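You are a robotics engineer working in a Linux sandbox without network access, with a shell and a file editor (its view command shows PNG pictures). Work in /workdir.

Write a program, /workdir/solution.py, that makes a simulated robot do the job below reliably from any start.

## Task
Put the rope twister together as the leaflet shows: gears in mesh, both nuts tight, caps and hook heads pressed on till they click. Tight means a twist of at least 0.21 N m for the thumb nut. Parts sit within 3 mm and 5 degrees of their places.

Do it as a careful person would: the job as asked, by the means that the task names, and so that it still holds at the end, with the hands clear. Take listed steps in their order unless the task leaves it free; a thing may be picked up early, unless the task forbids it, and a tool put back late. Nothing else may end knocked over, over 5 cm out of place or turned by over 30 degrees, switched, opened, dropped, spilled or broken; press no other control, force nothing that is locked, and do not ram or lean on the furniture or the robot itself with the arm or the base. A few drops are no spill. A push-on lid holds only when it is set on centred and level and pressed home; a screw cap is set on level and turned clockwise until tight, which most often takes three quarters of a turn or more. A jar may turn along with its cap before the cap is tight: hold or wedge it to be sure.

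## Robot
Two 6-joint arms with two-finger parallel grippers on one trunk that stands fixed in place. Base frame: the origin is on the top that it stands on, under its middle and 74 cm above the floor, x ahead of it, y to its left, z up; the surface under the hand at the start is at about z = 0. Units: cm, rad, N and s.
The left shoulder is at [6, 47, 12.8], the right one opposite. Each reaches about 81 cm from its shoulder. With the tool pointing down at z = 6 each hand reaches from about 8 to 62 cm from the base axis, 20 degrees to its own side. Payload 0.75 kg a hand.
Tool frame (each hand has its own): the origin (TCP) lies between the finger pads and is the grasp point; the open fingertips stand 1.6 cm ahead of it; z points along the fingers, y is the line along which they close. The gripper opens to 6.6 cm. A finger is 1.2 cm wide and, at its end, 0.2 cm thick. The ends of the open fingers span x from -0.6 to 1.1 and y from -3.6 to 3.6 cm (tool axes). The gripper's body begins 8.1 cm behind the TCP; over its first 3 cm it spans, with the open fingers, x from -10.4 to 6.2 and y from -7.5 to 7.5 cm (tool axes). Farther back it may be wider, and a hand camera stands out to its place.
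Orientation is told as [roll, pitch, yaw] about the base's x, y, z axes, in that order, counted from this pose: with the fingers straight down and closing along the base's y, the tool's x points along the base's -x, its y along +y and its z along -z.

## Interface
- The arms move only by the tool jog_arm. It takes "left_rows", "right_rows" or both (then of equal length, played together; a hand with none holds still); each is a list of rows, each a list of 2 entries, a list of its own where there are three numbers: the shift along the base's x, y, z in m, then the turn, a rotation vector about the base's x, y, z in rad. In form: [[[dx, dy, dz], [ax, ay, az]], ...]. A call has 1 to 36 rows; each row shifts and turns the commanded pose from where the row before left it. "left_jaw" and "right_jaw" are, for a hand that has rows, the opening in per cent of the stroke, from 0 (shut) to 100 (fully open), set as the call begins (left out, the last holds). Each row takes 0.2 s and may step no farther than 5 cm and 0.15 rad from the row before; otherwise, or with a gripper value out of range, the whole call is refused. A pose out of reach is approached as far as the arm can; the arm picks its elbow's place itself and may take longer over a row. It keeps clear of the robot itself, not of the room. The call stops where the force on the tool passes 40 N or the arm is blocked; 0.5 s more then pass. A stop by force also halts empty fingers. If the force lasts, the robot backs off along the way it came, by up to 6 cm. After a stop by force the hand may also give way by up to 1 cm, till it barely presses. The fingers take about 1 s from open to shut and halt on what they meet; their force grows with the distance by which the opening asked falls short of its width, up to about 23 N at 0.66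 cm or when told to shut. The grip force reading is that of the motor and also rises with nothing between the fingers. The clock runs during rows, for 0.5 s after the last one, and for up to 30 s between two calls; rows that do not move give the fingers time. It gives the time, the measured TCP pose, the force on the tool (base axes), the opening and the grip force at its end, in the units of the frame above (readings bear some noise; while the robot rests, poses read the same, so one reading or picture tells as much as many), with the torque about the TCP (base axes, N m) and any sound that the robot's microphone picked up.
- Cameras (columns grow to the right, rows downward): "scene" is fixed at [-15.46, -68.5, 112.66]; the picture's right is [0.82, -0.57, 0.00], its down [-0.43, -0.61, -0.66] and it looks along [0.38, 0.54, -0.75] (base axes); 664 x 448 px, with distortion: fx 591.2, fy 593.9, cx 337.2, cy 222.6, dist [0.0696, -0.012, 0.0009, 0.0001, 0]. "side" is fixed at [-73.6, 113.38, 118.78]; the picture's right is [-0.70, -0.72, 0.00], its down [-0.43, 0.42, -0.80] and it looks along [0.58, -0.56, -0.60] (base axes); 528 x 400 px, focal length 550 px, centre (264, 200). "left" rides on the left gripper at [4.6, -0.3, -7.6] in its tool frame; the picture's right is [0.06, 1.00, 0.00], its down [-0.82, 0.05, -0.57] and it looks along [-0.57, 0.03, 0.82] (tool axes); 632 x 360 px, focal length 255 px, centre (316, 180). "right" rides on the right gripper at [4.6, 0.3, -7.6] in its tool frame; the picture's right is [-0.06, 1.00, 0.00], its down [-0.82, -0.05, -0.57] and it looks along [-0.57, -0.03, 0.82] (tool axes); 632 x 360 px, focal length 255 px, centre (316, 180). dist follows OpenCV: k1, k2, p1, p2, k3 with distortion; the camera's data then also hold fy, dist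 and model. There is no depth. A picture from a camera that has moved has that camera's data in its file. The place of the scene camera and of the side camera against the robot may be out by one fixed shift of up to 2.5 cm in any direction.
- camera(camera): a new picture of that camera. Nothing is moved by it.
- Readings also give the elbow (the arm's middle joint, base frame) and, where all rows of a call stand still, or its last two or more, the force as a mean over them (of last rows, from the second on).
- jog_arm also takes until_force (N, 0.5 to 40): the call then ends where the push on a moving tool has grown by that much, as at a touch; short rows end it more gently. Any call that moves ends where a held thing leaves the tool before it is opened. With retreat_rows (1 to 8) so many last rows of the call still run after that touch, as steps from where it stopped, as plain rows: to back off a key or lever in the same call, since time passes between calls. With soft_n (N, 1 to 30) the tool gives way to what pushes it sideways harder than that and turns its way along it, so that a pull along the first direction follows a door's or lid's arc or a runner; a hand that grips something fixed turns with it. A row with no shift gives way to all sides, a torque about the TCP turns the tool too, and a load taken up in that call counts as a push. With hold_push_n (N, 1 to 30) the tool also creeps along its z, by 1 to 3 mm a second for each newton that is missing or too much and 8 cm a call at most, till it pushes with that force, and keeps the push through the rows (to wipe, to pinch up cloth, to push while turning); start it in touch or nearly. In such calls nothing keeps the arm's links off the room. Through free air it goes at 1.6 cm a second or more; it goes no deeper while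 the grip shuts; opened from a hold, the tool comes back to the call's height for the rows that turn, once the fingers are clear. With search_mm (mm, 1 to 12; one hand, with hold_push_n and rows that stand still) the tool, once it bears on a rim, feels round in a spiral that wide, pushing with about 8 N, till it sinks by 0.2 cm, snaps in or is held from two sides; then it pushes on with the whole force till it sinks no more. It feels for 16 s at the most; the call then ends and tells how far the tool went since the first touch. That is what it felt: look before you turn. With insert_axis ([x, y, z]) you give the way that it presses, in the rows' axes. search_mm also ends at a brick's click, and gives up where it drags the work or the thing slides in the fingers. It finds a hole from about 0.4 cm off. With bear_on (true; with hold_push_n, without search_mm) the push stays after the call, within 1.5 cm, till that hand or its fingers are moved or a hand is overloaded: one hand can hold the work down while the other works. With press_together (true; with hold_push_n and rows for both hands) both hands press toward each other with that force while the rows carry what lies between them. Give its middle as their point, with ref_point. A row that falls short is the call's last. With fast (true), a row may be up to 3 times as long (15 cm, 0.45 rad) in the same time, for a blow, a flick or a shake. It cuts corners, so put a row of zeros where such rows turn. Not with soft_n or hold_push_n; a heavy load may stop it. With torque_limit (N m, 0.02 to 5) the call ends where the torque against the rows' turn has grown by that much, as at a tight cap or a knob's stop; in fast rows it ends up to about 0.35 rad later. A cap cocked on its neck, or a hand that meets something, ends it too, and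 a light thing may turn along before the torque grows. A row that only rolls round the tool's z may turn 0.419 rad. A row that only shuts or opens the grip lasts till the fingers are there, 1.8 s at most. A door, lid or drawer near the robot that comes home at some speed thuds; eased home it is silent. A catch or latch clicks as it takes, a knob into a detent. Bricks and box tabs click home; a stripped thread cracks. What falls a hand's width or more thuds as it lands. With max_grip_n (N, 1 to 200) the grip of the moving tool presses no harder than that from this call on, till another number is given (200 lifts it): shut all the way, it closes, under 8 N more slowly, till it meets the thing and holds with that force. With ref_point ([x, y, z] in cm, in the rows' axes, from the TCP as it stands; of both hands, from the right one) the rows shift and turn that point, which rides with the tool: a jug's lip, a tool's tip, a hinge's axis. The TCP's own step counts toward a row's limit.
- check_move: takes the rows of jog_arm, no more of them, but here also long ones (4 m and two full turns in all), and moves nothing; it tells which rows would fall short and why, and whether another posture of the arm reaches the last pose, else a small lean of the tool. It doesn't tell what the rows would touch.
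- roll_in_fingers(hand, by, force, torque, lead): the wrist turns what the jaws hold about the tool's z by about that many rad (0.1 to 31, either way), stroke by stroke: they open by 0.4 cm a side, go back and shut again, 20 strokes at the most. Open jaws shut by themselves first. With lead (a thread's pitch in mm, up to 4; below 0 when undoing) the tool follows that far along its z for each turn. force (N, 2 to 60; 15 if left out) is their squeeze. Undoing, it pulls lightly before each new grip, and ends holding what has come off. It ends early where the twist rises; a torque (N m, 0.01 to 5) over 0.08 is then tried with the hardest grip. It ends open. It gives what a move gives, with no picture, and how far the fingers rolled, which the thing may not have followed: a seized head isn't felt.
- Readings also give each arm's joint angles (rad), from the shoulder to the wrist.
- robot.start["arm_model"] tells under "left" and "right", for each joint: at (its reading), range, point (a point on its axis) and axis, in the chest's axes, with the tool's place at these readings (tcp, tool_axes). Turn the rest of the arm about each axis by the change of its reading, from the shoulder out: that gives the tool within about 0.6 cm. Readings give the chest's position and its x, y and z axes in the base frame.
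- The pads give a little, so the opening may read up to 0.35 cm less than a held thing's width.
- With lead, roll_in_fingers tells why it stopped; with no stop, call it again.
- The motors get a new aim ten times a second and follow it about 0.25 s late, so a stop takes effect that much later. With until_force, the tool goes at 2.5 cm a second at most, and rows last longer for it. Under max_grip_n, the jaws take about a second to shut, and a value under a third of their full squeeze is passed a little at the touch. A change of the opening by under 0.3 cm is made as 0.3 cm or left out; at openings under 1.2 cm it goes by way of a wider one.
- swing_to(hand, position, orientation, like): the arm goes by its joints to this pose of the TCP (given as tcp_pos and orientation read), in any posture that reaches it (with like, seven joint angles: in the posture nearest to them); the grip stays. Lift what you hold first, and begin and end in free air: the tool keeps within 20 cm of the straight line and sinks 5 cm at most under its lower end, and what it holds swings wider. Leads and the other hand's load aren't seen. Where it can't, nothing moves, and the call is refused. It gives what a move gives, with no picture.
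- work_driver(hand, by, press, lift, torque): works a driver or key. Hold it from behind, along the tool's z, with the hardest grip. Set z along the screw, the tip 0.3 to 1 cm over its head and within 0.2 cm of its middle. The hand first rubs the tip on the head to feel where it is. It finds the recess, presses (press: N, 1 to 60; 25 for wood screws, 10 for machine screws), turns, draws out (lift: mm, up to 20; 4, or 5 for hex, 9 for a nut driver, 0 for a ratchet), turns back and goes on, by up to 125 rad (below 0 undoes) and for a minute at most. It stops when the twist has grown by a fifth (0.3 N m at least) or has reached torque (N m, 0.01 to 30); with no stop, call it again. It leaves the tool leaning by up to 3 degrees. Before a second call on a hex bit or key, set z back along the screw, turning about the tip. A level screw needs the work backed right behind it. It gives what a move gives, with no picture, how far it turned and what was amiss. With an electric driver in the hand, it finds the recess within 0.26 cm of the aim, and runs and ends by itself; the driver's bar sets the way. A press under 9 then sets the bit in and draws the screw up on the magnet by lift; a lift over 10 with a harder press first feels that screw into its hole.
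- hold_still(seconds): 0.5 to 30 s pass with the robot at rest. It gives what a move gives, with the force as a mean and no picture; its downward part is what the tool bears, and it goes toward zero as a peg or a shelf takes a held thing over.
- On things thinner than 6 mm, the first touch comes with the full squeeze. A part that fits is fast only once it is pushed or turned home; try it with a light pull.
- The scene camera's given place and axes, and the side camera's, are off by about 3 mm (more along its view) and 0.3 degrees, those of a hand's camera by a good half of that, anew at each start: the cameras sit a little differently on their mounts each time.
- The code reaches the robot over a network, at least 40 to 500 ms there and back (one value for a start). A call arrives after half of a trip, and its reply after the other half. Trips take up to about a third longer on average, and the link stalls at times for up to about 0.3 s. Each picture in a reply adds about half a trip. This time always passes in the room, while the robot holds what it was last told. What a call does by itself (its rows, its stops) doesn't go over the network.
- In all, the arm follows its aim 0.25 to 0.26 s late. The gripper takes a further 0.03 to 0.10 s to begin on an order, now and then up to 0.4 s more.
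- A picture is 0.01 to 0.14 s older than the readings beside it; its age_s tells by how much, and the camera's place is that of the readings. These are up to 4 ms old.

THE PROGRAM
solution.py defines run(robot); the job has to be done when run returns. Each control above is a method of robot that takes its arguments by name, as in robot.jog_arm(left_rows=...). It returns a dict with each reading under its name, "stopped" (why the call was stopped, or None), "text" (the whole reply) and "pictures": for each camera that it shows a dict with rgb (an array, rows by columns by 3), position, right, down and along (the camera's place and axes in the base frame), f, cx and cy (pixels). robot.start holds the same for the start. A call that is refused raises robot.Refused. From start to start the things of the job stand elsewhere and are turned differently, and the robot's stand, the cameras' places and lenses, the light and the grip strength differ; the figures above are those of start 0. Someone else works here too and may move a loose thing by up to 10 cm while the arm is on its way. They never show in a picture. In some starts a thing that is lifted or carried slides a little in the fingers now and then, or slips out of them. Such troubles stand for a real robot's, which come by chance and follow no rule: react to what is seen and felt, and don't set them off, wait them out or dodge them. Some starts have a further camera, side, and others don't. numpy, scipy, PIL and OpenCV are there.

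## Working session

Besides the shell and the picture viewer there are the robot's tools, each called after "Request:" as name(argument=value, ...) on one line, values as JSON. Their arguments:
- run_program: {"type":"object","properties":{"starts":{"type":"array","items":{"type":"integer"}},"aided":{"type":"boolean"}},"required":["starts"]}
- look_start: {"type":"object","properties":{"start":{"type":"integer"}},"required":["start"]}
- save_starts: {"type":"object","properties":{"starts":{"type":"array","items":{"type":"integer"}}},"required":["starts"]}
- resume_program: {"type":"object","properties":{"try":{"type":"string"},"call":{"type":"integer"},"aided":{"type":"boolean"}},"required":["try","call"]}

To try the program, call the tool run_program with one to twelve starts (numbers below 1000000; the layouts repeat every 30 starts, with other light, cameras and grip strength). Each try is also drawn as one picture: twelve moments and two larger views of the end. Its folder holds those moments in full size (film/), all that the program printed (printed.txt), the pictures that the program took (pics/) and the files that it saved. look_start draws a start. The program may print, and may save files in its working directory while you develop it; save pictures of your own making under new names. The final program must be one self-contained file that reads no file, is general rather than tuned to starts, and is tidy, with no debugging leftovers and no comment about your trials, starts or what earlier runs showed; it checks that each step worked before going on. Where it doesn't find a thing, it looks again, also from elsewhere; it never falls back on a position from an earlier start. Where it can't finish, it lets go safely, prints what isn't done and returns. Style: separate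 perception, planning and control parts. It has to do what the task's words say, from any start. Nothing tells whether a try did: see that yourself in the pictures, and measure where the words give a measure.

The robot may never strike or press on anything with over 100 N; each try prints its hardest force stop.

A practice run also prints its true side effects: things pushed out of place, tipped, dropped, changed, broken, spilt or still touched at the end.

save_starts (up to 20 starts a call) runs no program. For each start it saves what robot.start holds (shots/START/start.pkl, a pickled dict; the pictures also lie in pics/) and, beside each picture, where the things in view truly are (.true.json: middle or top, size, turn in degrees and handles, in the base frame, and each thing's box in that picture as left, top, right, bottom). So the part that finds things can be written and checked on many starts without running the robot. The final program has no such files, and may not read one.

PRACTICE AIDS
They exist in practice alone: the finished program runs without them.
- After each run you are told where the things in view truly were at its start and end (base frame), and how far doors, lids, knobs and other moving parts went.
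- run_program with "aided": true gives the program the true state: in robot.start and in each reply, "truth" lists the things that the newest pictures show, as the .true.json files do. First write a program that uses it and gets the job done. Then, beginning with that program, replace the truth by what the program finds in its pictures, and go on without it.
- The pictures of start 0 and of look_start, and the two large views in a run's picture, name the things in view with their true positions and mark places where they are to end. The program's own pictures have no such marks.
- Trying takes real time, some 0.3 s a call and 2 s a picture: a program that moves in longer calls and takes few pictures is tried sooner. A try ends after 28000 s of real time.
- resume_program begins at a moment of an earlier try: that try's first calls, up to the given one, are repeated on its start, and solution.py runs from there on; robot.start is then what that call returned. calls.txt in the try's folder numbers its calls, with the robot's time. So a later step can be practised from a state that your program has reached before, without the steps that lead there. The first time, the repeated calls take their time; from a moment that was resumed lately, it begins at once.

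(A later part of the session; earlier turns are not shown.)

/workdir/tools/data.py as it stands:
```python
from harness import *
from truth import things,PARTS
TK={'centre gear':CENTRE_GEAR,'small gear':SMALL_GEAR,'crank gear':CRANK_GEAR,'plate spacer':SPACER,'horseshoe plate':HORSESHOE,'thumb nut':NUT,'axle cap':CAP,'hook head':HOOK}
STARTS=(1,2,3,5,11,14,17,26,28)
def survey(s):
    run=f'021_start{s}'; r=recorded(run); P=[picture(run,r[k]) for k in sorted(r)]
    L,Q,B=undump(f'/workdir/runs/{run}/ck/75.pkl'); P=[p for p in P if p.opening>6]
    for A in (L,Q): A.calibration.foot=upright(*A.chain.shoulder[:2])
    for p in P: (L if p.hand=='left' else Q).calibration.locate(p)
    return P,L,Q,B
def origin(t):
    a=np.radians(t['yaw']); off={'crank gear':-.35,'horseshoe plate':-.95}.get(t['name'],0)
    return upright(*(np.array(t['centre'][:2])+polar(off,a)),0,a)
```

```bash
cd /workdir; wc -l src/*.py tools/*.py; cat src/a_geometry.py src/b_models.py
```

```text
    97 src/a_geometry.py
   231 src/b_models.py
   220 src/c_edges.py
   203 src/d_arm_model.py
   120 src/e_bench.py
   127 src/f_parts.py
   202 src/h_plan.py
   137 src/m_arm.py
    64 tools/ba_plate.py
    30 tools/calib.py
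     7 tools/core.py
    20 tools/cover.py
    13 tools/data.py
    26 tools/det0.py
    24 tools/det1.py
    21 tools/det2.py
    12 tools/det3.py
    32 tools/dev.py
    41 tools/ed.py
    55 tools/exp.py
    50 tools/fingers.py
    67 tools/harness.py
    41 tools/ident.py
    31 tools/ident2.py
    40 tools/ident3.py
    37 tools/kin.py
    18 tools/mont.py
    22 tools/plan0.py
     5 tools/prof.py
    48 tools/shapefit.py
     7 tools/truth.py
    21 tools/wirefit.py
  2069 total
"""Assembles the rope twister with the two arms, guided by the hand cameras.

Lengths are in cm, angles in rad, and poses are 4 x 4 matrices. The file has five parts:
geometry, the models of the things, perception, planning and control.
"""
from dataclasses import dataclass
from functools import cached_property, lru_cache

import cv2
import numpy as np
from scipy.spatial.transform import Rotation

# ======================================================================================
# Geometry
# ======================================================================================

UP = np.array([0.0, 0.0, 1.0])
FINGERS_DOWN = np.diag([-1.0, 1.0, -1.0])


def norm(v):
    return float(np.linalg.norm(v))


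def unit(v):
    return v / np.maximum(np.linalg.norm(v, axis=-1, keepdims=True), 1e-12)


def wrap(angle, period=2 * np.pi):
    return (angle + period / 2) % period - period / 2


def polar(radius, angle):
    return np.stack([radius * np.cos(angle), radius * np.sin(angle)], axis=-1)


def turn(vector):
    """The rotation matrix of a rotation vector."""
    return cv2.Rodrigues(np.asarray(vector, float))[0]


def turn_vector(matrix):
    return Rotation.from_matrix(matrix).as_rotvec()


def pose(rotation, position):
    out = np.eye(4)
    out[:3, :3], out[:3, 3] = rotation, position
    return out


def inverse(frame):
    return pose(frame[:3, :3].T, -frame[:3, :3].T @ frame[:3, 3])


def nudge(step):
    """The pose of a shift followed by a rotation vector."""
    return pose(turn(step[3:6]), step[:3])


def upright(x, y, z=0.0, yaw=0.0):
    return pose(turn(UP * yaw), (x, y, z))


def raised(frame, height):
    return upright(0, 0, height) @ frame


def bearing(origin, point):
    return float(np.arctan2(point[1] - origin[1], point[0] - origin[0]))


def heading_of(tool):
    """Where a hand heads: the way from its camera's side across its fingers."""
    return float(np.arctan2(-tool[0, 1], tool[1, 1]))


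def yaw_of(frame):
    return float(np.arctan2(frame[1, 0], frame[0, 0]))


def tilt_of(frame):
    return float(np.arccos(np.clip(frame[2, 2], -1, 1)))


def apply(frame, points):
    return np.asarray(points, float) @ frame[:3, :3].T + frame[:3, 3]


def difference(goal, frame):
    """The shift and the rotation vector, in the outer axes, from a frame to a goal."""
    return np.r_[goal[:3, 3] - frame[:3, 3], turn_vector(goal[:3, :3] @ frame[:3, :3].T)]


def jacobian(function, x, step=1e-5):
    value = function(x)
    return value, np.stack([(function(x + step * e) - value) / step for e in np.eye(len(x))], axis=1)


# ======================================================================================
# Models of the things
# ======================================================================================

class Prism:
    """An upright solid: a flat outline between two heights."""

    GRID = 0.04

    def __init__(self, outline, low, high, spacing=0.15, rims=(True, True)):
        self.low, self.high, self.rims = low, high, rims
        self.outline = np.asarray(outline, float)
        self.points, self.tangents = self._resample(spacing)
        self.corner = self.outline.min(axis=0) - 0.6
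        size = np.ceil((self.outline.max(axis=0) + 0.6 - self.corner) / self.GRID).astype(int)
        mask = np.zeros(size[::-1], np.uint8)
        cv2.fillPoly(mask, [np.round((self.outline - self.corner) / self.GRID * 16).astype(np.int32)], 1, shift=4)
        self.field = self.GRID * (cv2.distanceTransform(1 - mask, cv2.DIST_L2, 5)
                                  - cv2.distanceTransform(mask, cv2.DIST_L2, 5))

    def _resample(self, spacing):
        closed = np.vstack([self.outline, self.outline[:1]])
        run = np.r_[0, np.cumsum(np.linalg.norm(np.diff(closed, axis=0), axis=1))]
        count = int(run[-1] / spacing)
        at = (np.arange(count) + 0.5) * run[-1] / count

        def point(s):
            return np.stack([np.interp(s % run[-1], run, c) for c in closed.T], axis=1)
        chord = point(at + 0.4 * spacing) - point(at - 0.4 * spacing)
        straight = np.linalg.norm(chord, axis=1) > 0.76 * spacing
        return point(at)[straight], unit(chord[straight])

    def distance(self, xy):
        """The signed distance from the outline, negative inside."""
        cell = (xy - self.corner) / self.GRID
        held = np.clip(cell, 0, np.array(self.field.shape[::-1]) - 1)
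        index = np.rint(held).astype(int)
        return self.field[index[..., 1], index[..., 0]] + self.GRID * np.linalg.norm(cell - held, axis=-1)

    def gap(self, start, end):
        """How near the flat segments from start to end come to the outline."""
        share = np.linspace(0, 1, 10)[:, None, None]
        return self.distance(start + share * (end - start)).min(axis=0)

    def edges(self, eye):
        """Points and tangents of the edges that face the eye."""
        outward = np.c_[self.tangents[:, 1], -self.tangents[:, 0]]
        facing = np.sum(outward * (eye[:2] - self.points), axis=1) > 0
        keep = [facing & self.rims[0], np.full(len(facing), self.rims[1])]
        points = [np.c_[self.points[k], np.full(k.sum(), z)] for k, z in zip(keep, (self.low, self.high))]
        return np.vstack(points), np.vstack([np.c_[self.tangents[k], np.zeros(k.sum())] for k in keep])


class Drum(Prism):
    """An upright cylinder; its top rim may be chamfered."""

    def __init__(self, radius, low, high, centre=(0, 0), rims=(True, True), chamfer=0.0):
        self.low, self.high, self.rims = low, high, rims
        self.radius, self.centre, self.chamfer = radius, np.array(centre, float), chamfer
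        angles = np.linspace(0, 2 * np.pi, max(14, int(radius * 42)), endpoint=False)
        self.outline = self.points = self.centre + polar(radius, angles)
        self.tangents = polar(1.0, angles + np.pi / 2)

    def distance(self, xy):
        return np.linalg.norm(xy - self.centre, axis=-1) - self.radius

    def gap(self, start, end):
        run = end - start
        share = np.sum((self.centre - start) * run, axis=1) / np.maximum(np.sum(run * run, axis=1), 1e-12)
        return self.distance(start + np.clip(share, 0, 1)[:, None] * run)

    def edges(self, eye):
        points, tangents = super().edges(eye)
        away = eye[:2] - self.centre
        top = points[:, 2] == self.high
        if self.chamfer:
            radial = unit(points[top, :2] - self.centre)
            steep = (eye[2] - self.high) + radial @ away - self.radius > 0
            points[top, 2] -= self.chamfer * steep
            points[top, :2] -= self.chamfer * radial * ~steep[:, None]
        length = self.high - self.chamfer - self.low
        if norm(away) > 2 * self.radius and length > 0.3:
            heights = self.low + np.arange(0.12, length - 0.08, 0.18)
            for side in (-1, 1):
                angle = np.arctan2(away[1], away[0]) + side * np.arccos(self.radius / norm(away))
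                flank = np.tile(self.centre + polar(self.radius, angle), (len(heights), 1))
                points = np.vstack([points, np.c_[flank, heights]])
                tangents = np.vstack([tangents, np.tile(UP * side, (len(heights), 1))])
        return points, tangents


class Shape:
    """A thing made of upright solids, with round marks (bores, screw heads) on their tops."""

    def __init__(self, solids, marks=()):
        self.solids = solids
        self.marks = [Drum(r, z, z, (x, y), rims=(False, True)) for x, y, z, r in marks]
        self.radius = max(np.linalg.norm(s.outline, axis=1).max() for s in solids)
        self.height = max(s.high for s in solids)
        self.levels = np.array([(s.low, s.high) for s in solids])
        self.boxes = np.array([(s.outline.min(axis=0), s.outline.max(axis=0)) for s in solids])

    def hides(self, points, eye, margin):
        """Which of the points lie behind this shape, grown by the margin, as seen from the eye."""
        hidden = np.zeros(len(points), bool)
        ray = eye - points
        rise = np.where(np.abs(ray[:, 2]) < 1e-6, 1e-6, ray[:, 2])
        levels = self.levels[..., None] + [[-margin], [margin]]
        shares = np.clip(np.sort((levels - points[:, 2]) / rise, axis=1), 0, 1)
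        ends = points[:, :2] + shares[..., None] * ray[:, :2]
        near = (shares[:, 1] > shares[:, 0]) & np.all(
            (ends.max(axis=1) > self.boxes[:, :1] - margin) & (ends.min(axis=1) < self.boxes[:, 1:] + margin), axis=2)
        for i in np.flatnonzero(near.any(axis=1)):
            hidden[near[i]] |= self.solids[i].gap(*ends[i][:, near[i]]) < margin
        return hidden

    def edges(self, eye):
        """Points, tangents and feature numbers of the edges that the eye sees."""
        found = [feature.edges(eye) for feature in self.solids + self.marks]
        points, tangents = np.vstack([f[0] for f in found]), np.vstack([f[1] for f in found])
        feature = np.repeat(np.arange(len(found)), [len(f[0]) for f in found])
        seen = ~self.hides(points, eye, -0.07)
        return points[seen], tangents[seen], feature[seen]


BASE_TOP = 1.8
PIN_CIRCLE = 5.2
CRANK_AXLE = np.array([6.8, 0.0])
SHORT_PINS = polar(PIN_CIRCLE, np.radians([60, 180, 300]))
STUDS = polar(PIN_CIRCLE, np.radians([120, 240]))
AXLE_HEIGHT, PIN_HEIGHT, STUD_HEIGHT = 4.4, 1.1, 3.3
BASE_OUTLINE = np.array([[-8.5, -8], [12.5, -8], [12.5, 8], [-8.5, 8]])

BASE = Shape(
    [Prism(BASE_OUTLINE, -1.6, 0, spacing=0.3)]
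    + [Drum(0.4, 0, AXLE_HEIGHT, c, chamfer=0.1) for c in ((0, 0), CRANK_AXLE)]
    + [Drum(0.25, 0, PIN_HEIGHT, c, chamfer=0.1) for c in SHORT_PINS]
    + [Drum(0.38, 0, STUD_HEIGHT, c, chamfer=0.08) for c in STUDS],
    [(x, y, 0.0, 0.43) for x in (-7.25, 11.25) for y in (-6.75, 6.75)])


def toothed(count, tip, root_width):
    """The outline of a gear of module 0.4, with a tooth on its x axis."""
    pitch = 0.2 * count
    flank = np.array([[np.sqrt((pitch - 0.5) ** 2 - root_width ** 2), root_width], [pitch, 0.255], [tip, 0.07]])
    tooth = np.vstack([flank * (1, -1), flank[::-1]])
    return np.vstack([tooth @ turn(UP * 2 * np.pi * k / count)[:2, :2].T for k in range(count)])


def lobed(count, radius, depth):
    angles = np.linspace(0, 2 * np.pi, 80, endpoint=False)
    return polar(radius + depth * np.cos(count * angles), angles)


def ring_sector(inner, outer, half_angle):
    angles = np.linspace(-half_angle, half_angle, 90)
    return np.vstack([polar(outer, angles), polar(inner, angles[::-1])])


@dataclass(frozen=True, eq=False)
class Kind:
    """A kind of part. It looks the same after a turn by its period (0: after any turn).

    The fingers close on it over its width, with their tips at the grip point. Its top is lighter
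    and yellower than the table by amounts within the two ranges of its tone."""
    name: str
    count: int
    shape: Shape
    width: float
    grip: tuple
    period: float = 0.0
    teeth: int = 0
    spike: Drum = None
    tone: tuple = ((-9, 9), (-9, 9))

    @cached_property
    def bulk(self):
        """The shape with what stands out of it but is too thin to fit."""
        return Shape(self.shape.solids + [self.spike] * bool(self.spike))

    @property
    def top(self):
        return self.bulk.height


CENTRE_GEAR = Kind("centre gear", 1, Shape(
    [Prism(toothed(18, 3.93, 0.31), 0.17, 1.17), Drum(1.19, 1.17, 3.4, chamfer=0.06)], [(0, 0, 3.4, 0.42)]),
    width=2.4, grip=(0, 0, 1.55), period=2 * np.pi / 18, teeth=18)
SMALL_GEAR = Kind("small gear", 3, Shape(
    [Prism(toothed(8, 1.95, 0.24), 0.17, 1.17, spacing=0.1), Drum(0.6, 1.17, 4.0, chamfer=0.15)]),
    width=1.2, grip=(0, 0, 1.7), period=2 * np.pi / 8, teeth=8)
CRANK_GEAR = Kind("crank gear", 1, Shape(
    [Prism(toothed(16, 3.53, 0.31), 0.17, 1.17), Drum(1.14, 1.17, 3.4, chamfer=0.05),
     Prism([[0.8, -0.73], [4.15, -0.73], [4.15, 0.73], [0.8, 0.73]], 2.55, 3.35),
     Drum(0.84, 3.35, 6.4, (3.42, 0), chamfer=0.3)], [(0, 0, 3.4, 0.43)]),
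    width=2.3, grip=(0, 0, 1.55), period=2 * np.pi, teeth=16)
SPACER = Kind("spacer", 2, Shape([Drum(0.89, 0, 1.3)], [(0, 0, 1.3, 0.44)]),
              width=1.8, grip=(0, 0, 0.3), tone=((-0.12, 9), (-9, 0.18)))
HORSESHOE = Kind("horseshoe plate", 1, Shape(
    [Prism(ring_sector(3.7, 6.7, 2.375), 0, 1.0, spacing=0.25)],
    [(*polar(PIN_CIRCLE, k * np.pi / 3), 1.0, 0.44 if k % 2 else 0.635) for k in range(-2, 3)]),
    width=3.0, grip=(PIN_CIRCLE, 0, 0.25), period=2 * np.pi)
NUT = Kind("thumb nut", 2, Shape(
    [Prism(lobed(5, 1.29, 0.135), 0.5, 1.8, spacing=0.12), Drum(0.9, 0, 0.5, rims=(True, False))],
    [(0, 0, 1.8, 0.38)]), width=2.8, grip=(0, 0, 0.45), period=2 * np.pi / 5)
CAP = Kind("axle cap", 2, Shape([Drum(0.88, 0, 1.55)]),
           width=1.8, grip=(0, 0, 0.35), tone=((-9, -0.12), (-9, 0.18)))
HOOK = Kind("hook head", 3, Shape([Drum(0.98, 0, 2.05, chamfer=0.05)]),
            width=2.0, grip=(0, 0, 0.45), spike=Drum(0.85, 2.05, 4.1), tone=((-0.3, 9), (0.06, 9)))
KINDS = (CENTRE_GEAR, SMALL_GEAR, CRANK_GEAR, SPACER, HORSESHOE, NUT, CAP, HOOK)

TRUNK, TRUNK_SETBACK = ((5.3, 10.0), (3.2, 99.0)), np.array([6.0, 0.0])
ARM_FOOT = ((10.6, 1.5), (6.8, 17.0))
LEAFLET_WIDTH, LEAFLET_DEPTH, LEAFLET_HEIGHT, LEAFLET_SLOPE = 42.0, 19.5, 26.5, 2.0


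@dataclass(eq=False)
class Thing:
    kind: Kind
    pose: np.ndarray

    @property
    def xy(self):
        return self.pose[:2, 3]

    def covers(self, xy, margin=0.0):
        """Whether a spot lies under the thing, seen from above."""
        local = apply(inverse(self.pose), [*xy, 0])[:2]
        return min(solid.distance(local) for solid in self.kind.shape.solids) < margin
```

```bash
cd /workdir; cat src/h_plan.py tools/plan0.py
```

```text
# ======================================================================================
# Planning
# ======================================================================================

GRIP_CENTRE = np.array([0.3, 0.0, 1.63])
HEADINGS = np.arange(24) * np.pi / 12
LEANS = (0.0, 0.2, -0.2, 0.35, -0.35, 0.5, 0.62, 0.75)
OPENING_MARGIN, RELEASE_MARGIN = 1.6, 0.7


@dataclass(frozen=True, eq=False)
class Seat:
    """A part's place on the base, with the heights of its foot over the base's top: when it is
    home, when it meets its pin, and when it has slid on as far as it goes without force."""
    kind: Kind
    place: np.ndarray
    home: float
    entry: float
    rest: float


CENTRE = np.zeros(2)
SEATS = (Seat(CENTRE_GEAR, CENTRE, 0.0, AXLE_HEIGHT, 0.0),
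         *(Seat(SMALL_GEAR, pin, 0.0, PIN_HEIGHT, 0.0) for pin in SHORT_PINS),
         Seat(CRANK_GEAR, CRANK_AXLE, 0.0, AXLE_HEIGHT, 0.0),
         *(Seat(SPACER, stud, 0.0, STUD_HEIGHT, 0.0) for stud in STUDS),
         Seat(HORSESHOE, CENTRE, 1.3, SMALL_GEAR.top, 1.3),
         *(Seat(NUT, stud, 2.3, STUD_HEIGHT, 3.0) for stud in STUDS),
         *(Seat(CAP, axle, 3.5, AXLE_HEIGHT, 3.9) for axle in (CENTRE, CRANK_AXLE)),
         *(Seat(HOOK, pin, 2.75, SMALL_GEAR.top, 3.3) for pin in SHORT_PINS))


def hand_pose(position, heading, lean=0.0, spin=0.0, aside=0.0):
    """The fingers point down, lean out along the heading and aside of it, and are spun about their axis."""
    return pose(turn(UP * heading) @ turn([aside, -lean, 0]) @ turn(UP * spin) @ FINGERS_DOWN, position)


def viewpoint(arm, target, distance, lean, spin, aside=0.0):
    """The tool's pose from which the camera has the target in the free upper part of its picture."""
    mount = arm.calibration.mount()
    rotation = hand_pose(np.zeros(3), bearing(arm.chain.shoulder, target), lean, spin, aside)[:3, :3]
    return pose(rotation, target - rotation @ apply(mount, distance * unit(np.array([0, -0.2, 1]))))


def hold_at(point, spin, lean=0.0, centre=GRIP_CENTRE):
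    """The tool's pose, in a part's frame, that has its fingertips at a point of the part."""
    rotation = hand_pose(np.zeros(3), spin, lean)[:3, :3]
    return pose(rotation, point + UP * 0.5 * abs(np.sin(lean)) - rotation @ centre)


def hold_of(kind, spin, lean=0.0):
    """A nut is held on the axis of the wrist, so that the wrist can turn it."""
    return hold_at(kind.grip, spin, lean, GRIP_CENTRE * (kind is not NUT, 1, 1))


def spins_of(kind):
    """The headings of the hand, in a part's frame, at which the fingers can close on it."""
    if kind is CRANK_GEAR:
        return np.array([0, -0.25, 0.25, np.pi, np.pi - 0.25, np.pi + 0.25])
    if kind is NUT:
        return np.pi / 2 + np.arange(10) * np.pi / 5
    return np.array([-np.pi / 2, np.pi / 2]) if kind is HORSESHOE else HEADINGS


@lru_cache(maxsize=None)
def hand_points(opening):
    """Points on the outside of the fingers and the gripper's body, in the tool's frame."""
    sections = np.array([[1.63, 0.2, -0.2, 1.0], [0.8, 0.55, -0.45, 1.05], [0, 0.95, -0.7, 1.15], [-1, 1.4, -1.1, 1.35],
                         [-2, 1.85, -1.5, 1.55], [-3.5, 2.45, -2.0, 1.85], [-4.7, 4.2, -2.9, 2.9]])
    finger = np.array([[x, y, z] for z, thickness, back, front in sections
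                       for x in (back, (back + front) / 2, front) for y in (0.15 * thickness, thickness)])
    body = [[x, y, z] for z in (-8.1, -13) for x, reach in ((-10.4, 2.5), (-7, 2.5), (-3, 7.5), (0, 7.5), (3, 7.5))
            for y in (-reach, 0, reach)]
    return np.vstack([*on_fingers(finger, opening), body, [[6.2, y, -7.0] for y in (-1.5, 1.5)]])


class Room:
    """How far points are, sideways, from all that stands on the table and is about as high as they are."""

    LEVELS = np.r_[0.0, np.arange(0.5, 9, 0.5), 9, 10, 11.5, 13, 15, 17, 20, 24, 28]
    HEADROOM = 0.3

    def __init__(self, bench, apart=None):
        heights = bench.ground.copy()
        things = [thing for thing in bench.loose + bench.fitted if thing is not apart]
        for shape, placed in [(BASE, bench.base)] + [(thing.kind.bulk, thing.pose) for thing in things]:
            for solid in shape.solids:
                corners = apply(placed, np.vstack([np.c_[solid.outline, np.full(len(solid.outline), z)]
                                                   for z in (solid.high, solid.low)]))
                cells = np.rint((corners[:, :2] - TableMap.CORNER) / TableMap.CELL * 16).astype(np.int32)[:, ::-1]
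                outline = cells[:len(solid.outline)] if tilt_of(placed) < 0.2 else cv2.convexHull(cells.copy())
                mask = cv2.fillPoly(np.zeros(heights.shape, np.uint8), [np.ascontiguousarray(outline)], 1, shift=4)
                heights = np.maximum(heights, mask * corners[:, 2].max())
        taken = [(heights > level).astype(np.uint8) for level in self.LEVELS]
        self.fields = TableMap.CELL * np.array([cv2.distanceTransform(1 - mask, cv2.DIST_L2, 5)
                                                - cv2.distanceTransform(mask, cv2.DIST_L2, 5) for mask in taken])

    def at(self, points):
        level = np.searchsorted(self.LEVELS, points[..., 2] - self.HEADROOM, side="right") - 1
        return self.fields[(np.maximum(level, 0), *TableMap.cells(points[..., :2]))]

    def around(self, tool, opening):
        """The least room that the hand has at a pose; its body also has to stay off the table."""
        points = apply(tool, hand_points(round(opening, 1)))
        return min(self.at(points).min(), points[-32:, 2].min() - 1.5)


def strain(arm, tool, room, opening, roll=0.0):
    """How awkward a pose is for an arm that wants its wrist near a roll; infinite if it is impossible."""
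    joints = arm.calibration.rough_solve(tool)
    stretch = arm.calibration.stretch(raised(tool, 6))
    space = -1 if joints is None or stretch > 0.985 else room.around(tool, opening)
    if space < 0.1:
        return np.inf
    return 2.5 * max(1.3 - space, 0) ** 2 + 8 * max(stretch - 0.93, 0) + 0.06 * abs(joints[5] - roll)


@dataclass(eq=False)
class Grasp:
    """A way to pick a part up. With a spot, the part is only brought there, to be picked up again."""
    thing: Thing
    arm: "Arm"
    hold: np.ndarray
    cost: float
    spot: np.ndarray = None


def grasps(thing, arm, room, leans):
    kind, found = thing.kind, []
    for lean in leans:
        for spin in spins_of(kind):
            hold = hold_of(kind, spin, lean)
            cost = strain(arm, thing.pose @ hold, room, kind.width + OPENING_MARGIN) + abs(lean) + 0.3 * (lean < 0)
            found.append(Grasp(thing, arm, hold, cost + 2.0 * (kind is CRANK_GEAR and np.cos(spin) < 0)))
    return sorted((grasp for grasp in found if np.isfinite(grasp.cost)), key=lambda grasp: grasp.cost)


def plan_spot(kind, arm, hold, start, fitter, bench, room):
    """The cost and the pose of a free place where an arm can set a part down for the fitting arm."""
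    xy = TableMap.XY[::4, ::4].reshape(-1, 2)
    space = room.at(np.c_[xy, np.zeros(len(xy))]) - kind.shape.radius
    away = np.linalg.norm(xy - fitter.chain.shoulder[:2], axis=1)
    own = np.linalg.norm(xy - arm.chain.shoulder[:2], axis=1) - arm.chain.hand_length * np.sin(tilt_of(-hold))
    costs = (0.3 * np.maximum(3.5 - space, 0) ** 2 + 0.015 * np.linalg.norm(xy - start, axis=1)
             + 0.015 * np.linalg.norm(xy - bench.base[:2, 3], axis=1) + 0.1 * np.maximum(np.maximum(away, own) - 50, 0))
    costs[(space < 1.4) | (away > 54.5) | (own > 55) | (away < 22) | ~bench.bare[TableMap.cells(xy)]] = np.inf
    for i in np.argsort(costs)[:40]:
        yaws = bearing(arm.chain.shoulder, xy[i]) - heading_of(hold) + HEADINGS
        places = [upright(*xy[i], 0, yaw) for yaw in yaws] * np.isfinite(costs[i]).item()
        strains = [strain(arm, place @ hold, room, kind.width + OPENING_MARGIN) for place in places]
        for j in np.argsort(strains)[:4]:
            onward = grasps(Thing(kind, places[j]), fitter, room, (0.0,)) if strains[j] < 1.5 else []
            if onward and onward[0].cost < 1.5:
                return costs[i] + strains[j] + onward[0].cost, places[j]
    return np.inf, None


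def plan_grasp(seat, thing, fitter, helper, bench, shunned=()):
    """The best way to get a part to its seat, or None. Shunned are the hand's poses that did not work."""
    room = Room(bench, thing)

    def fresh(options):
        return [option for option in options if not any(
            norm(difference(thing.pose @ option.hold, tool) * (1, 1, 1, 4, 4, 2)) < 1 for tool in shunned)]
    direct = next((option for option in fresh(grasps(thing, fitter, room, (0.0,)))
                   if plan_seating(seat, option.hold, fitter, bench, room) is not None), None)
    if direct and direct.cost < 1.2:
        return direct
    best = direct
    for arm in (helper, fitter):
        options = fresh(grasps(thing, arm, room, LEANS))
        for option in {round(tilt_of(option.hold), 2): option for option in options[::-1]}.values():
            if best is None or option.cost + 1 < best.cost:
                cost, spot = plan_spot(thing.kind, arm, option.hold, thing.xy, fitter, bench, room)
                if spot is not None and (best is None or option.cost + cost + 1 < best.cost):
                    best = Grasp(thing, arm, option.hold, option.cost + cost + 1, spot)
    return best


def seat_yaws(seat, bench):
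    """The yaws at which a part may go onto its seat: in mesh, and with the crank out of the way."""
    kind, along = seat.kind, yaw_of(bench.base)
    if kind is HORSESHOE:
        return [along + np.pi]
    if not kind.teeth or kind is CENTRE_GEAR:
        return HEADINGS
    centre_gear = bench.fitted_one(CENTRE_GEAR)
    towards = bearing(centre_gear.xy, apply(bench.base, [*seat.place, 0]))
    rolled = CENTRE_GEAR.teeth / kind.teeth * (yaw_of(centre_gear.pose) - towards)
    yaws = towards + np.pi - rolled + (np.arange(kind.teeth) + 0.5) * 2 * np.pi / kind.teeth
    return yaws[np.abs(wrap(yaws - along)) < 0.45] if kind is CRANK_GEAR else yaws


def plan_seating(seat, hold, arm, bench, room):
    """The pose on its seat for a part that is held in this way, or None."""
    centre = apply(bench.base, [*seat.place, seat.home])
    targets = [upright(*centre, yaw) for yaw in seat_yaws(seat, bench)]
    roll = 2.5 if seat.kind is NUT else 0.0
    strains = [strain(arm, target @ hold, room, seat.kind.width + RELEASE_MARGIN, roll) for target in targets]
    return targets[np.argmin(strains)] if np.isfinite(min(strains)) else None
from data import *
class Fake:
    def __init__(s,n): s.start=pickle.load(open(f'/workdir/shots/{n}/start.pkl','rb'))
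# planner over the surveyed starts
found=pickle.load(open('/workdir/tmp/found.pkl','rb'))
for s in (STARTS if len(sys.argv)<2 else map(int,sys.argv[1:])):
    P,L,Q,B0=survey(s); B=Bench(); B.base=B0.base
    for A in (L,Q): A.calibration.foot=upright(*A.chain.shoulder[:2])
    M=TableMap(P,B.base); B.leaflet=M.find_leaflet(); B.loose=[Thing(NAMED[n],T) for n,T in found[s]]
    B.map_ground(M,[apply(A.calibration.stand(),A.chain.shoulder)[:2] for A in (L,Q)]); out=[]; t0=time.time()
    for seat in SEATS:
        for hop in range(3):
            th=min([t for t in B.loose if t.kind is seat.kind],key=lambda t:norm(t.xy-L.chain.shoulder[:2]))
            g=plan_grasp(seat,th,L,Q,B)
            if g is None: out.append('NONE %s %s'%(th.kind.name,th.xy.round())); break
            if g.spot is None:
                if g.cost>.6: out.append('%s:%.1f'%(th.kind.name[:3],g.cost))
                break
            out.append('%s %s%.2f %s>%s %.1f'%(th.kind.name[:3],g.arm.hand[0],tilt_of(-g.hold),th.xy.round().astype(int),g.spot[:2,3].round().astype(int),g.cost)); th.pose=g.spot
        B.loose.remove(th); T=plan_seating(seat,g.hold if g else hold_of(seat.kind,spins_of(seat.kind)[0]),L,B,Room(B))
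        B.fitted.append(Thing(seat.kind,T))
    print(s,'%.0fs'%(time.time()-t0),' | '.join(out))
```

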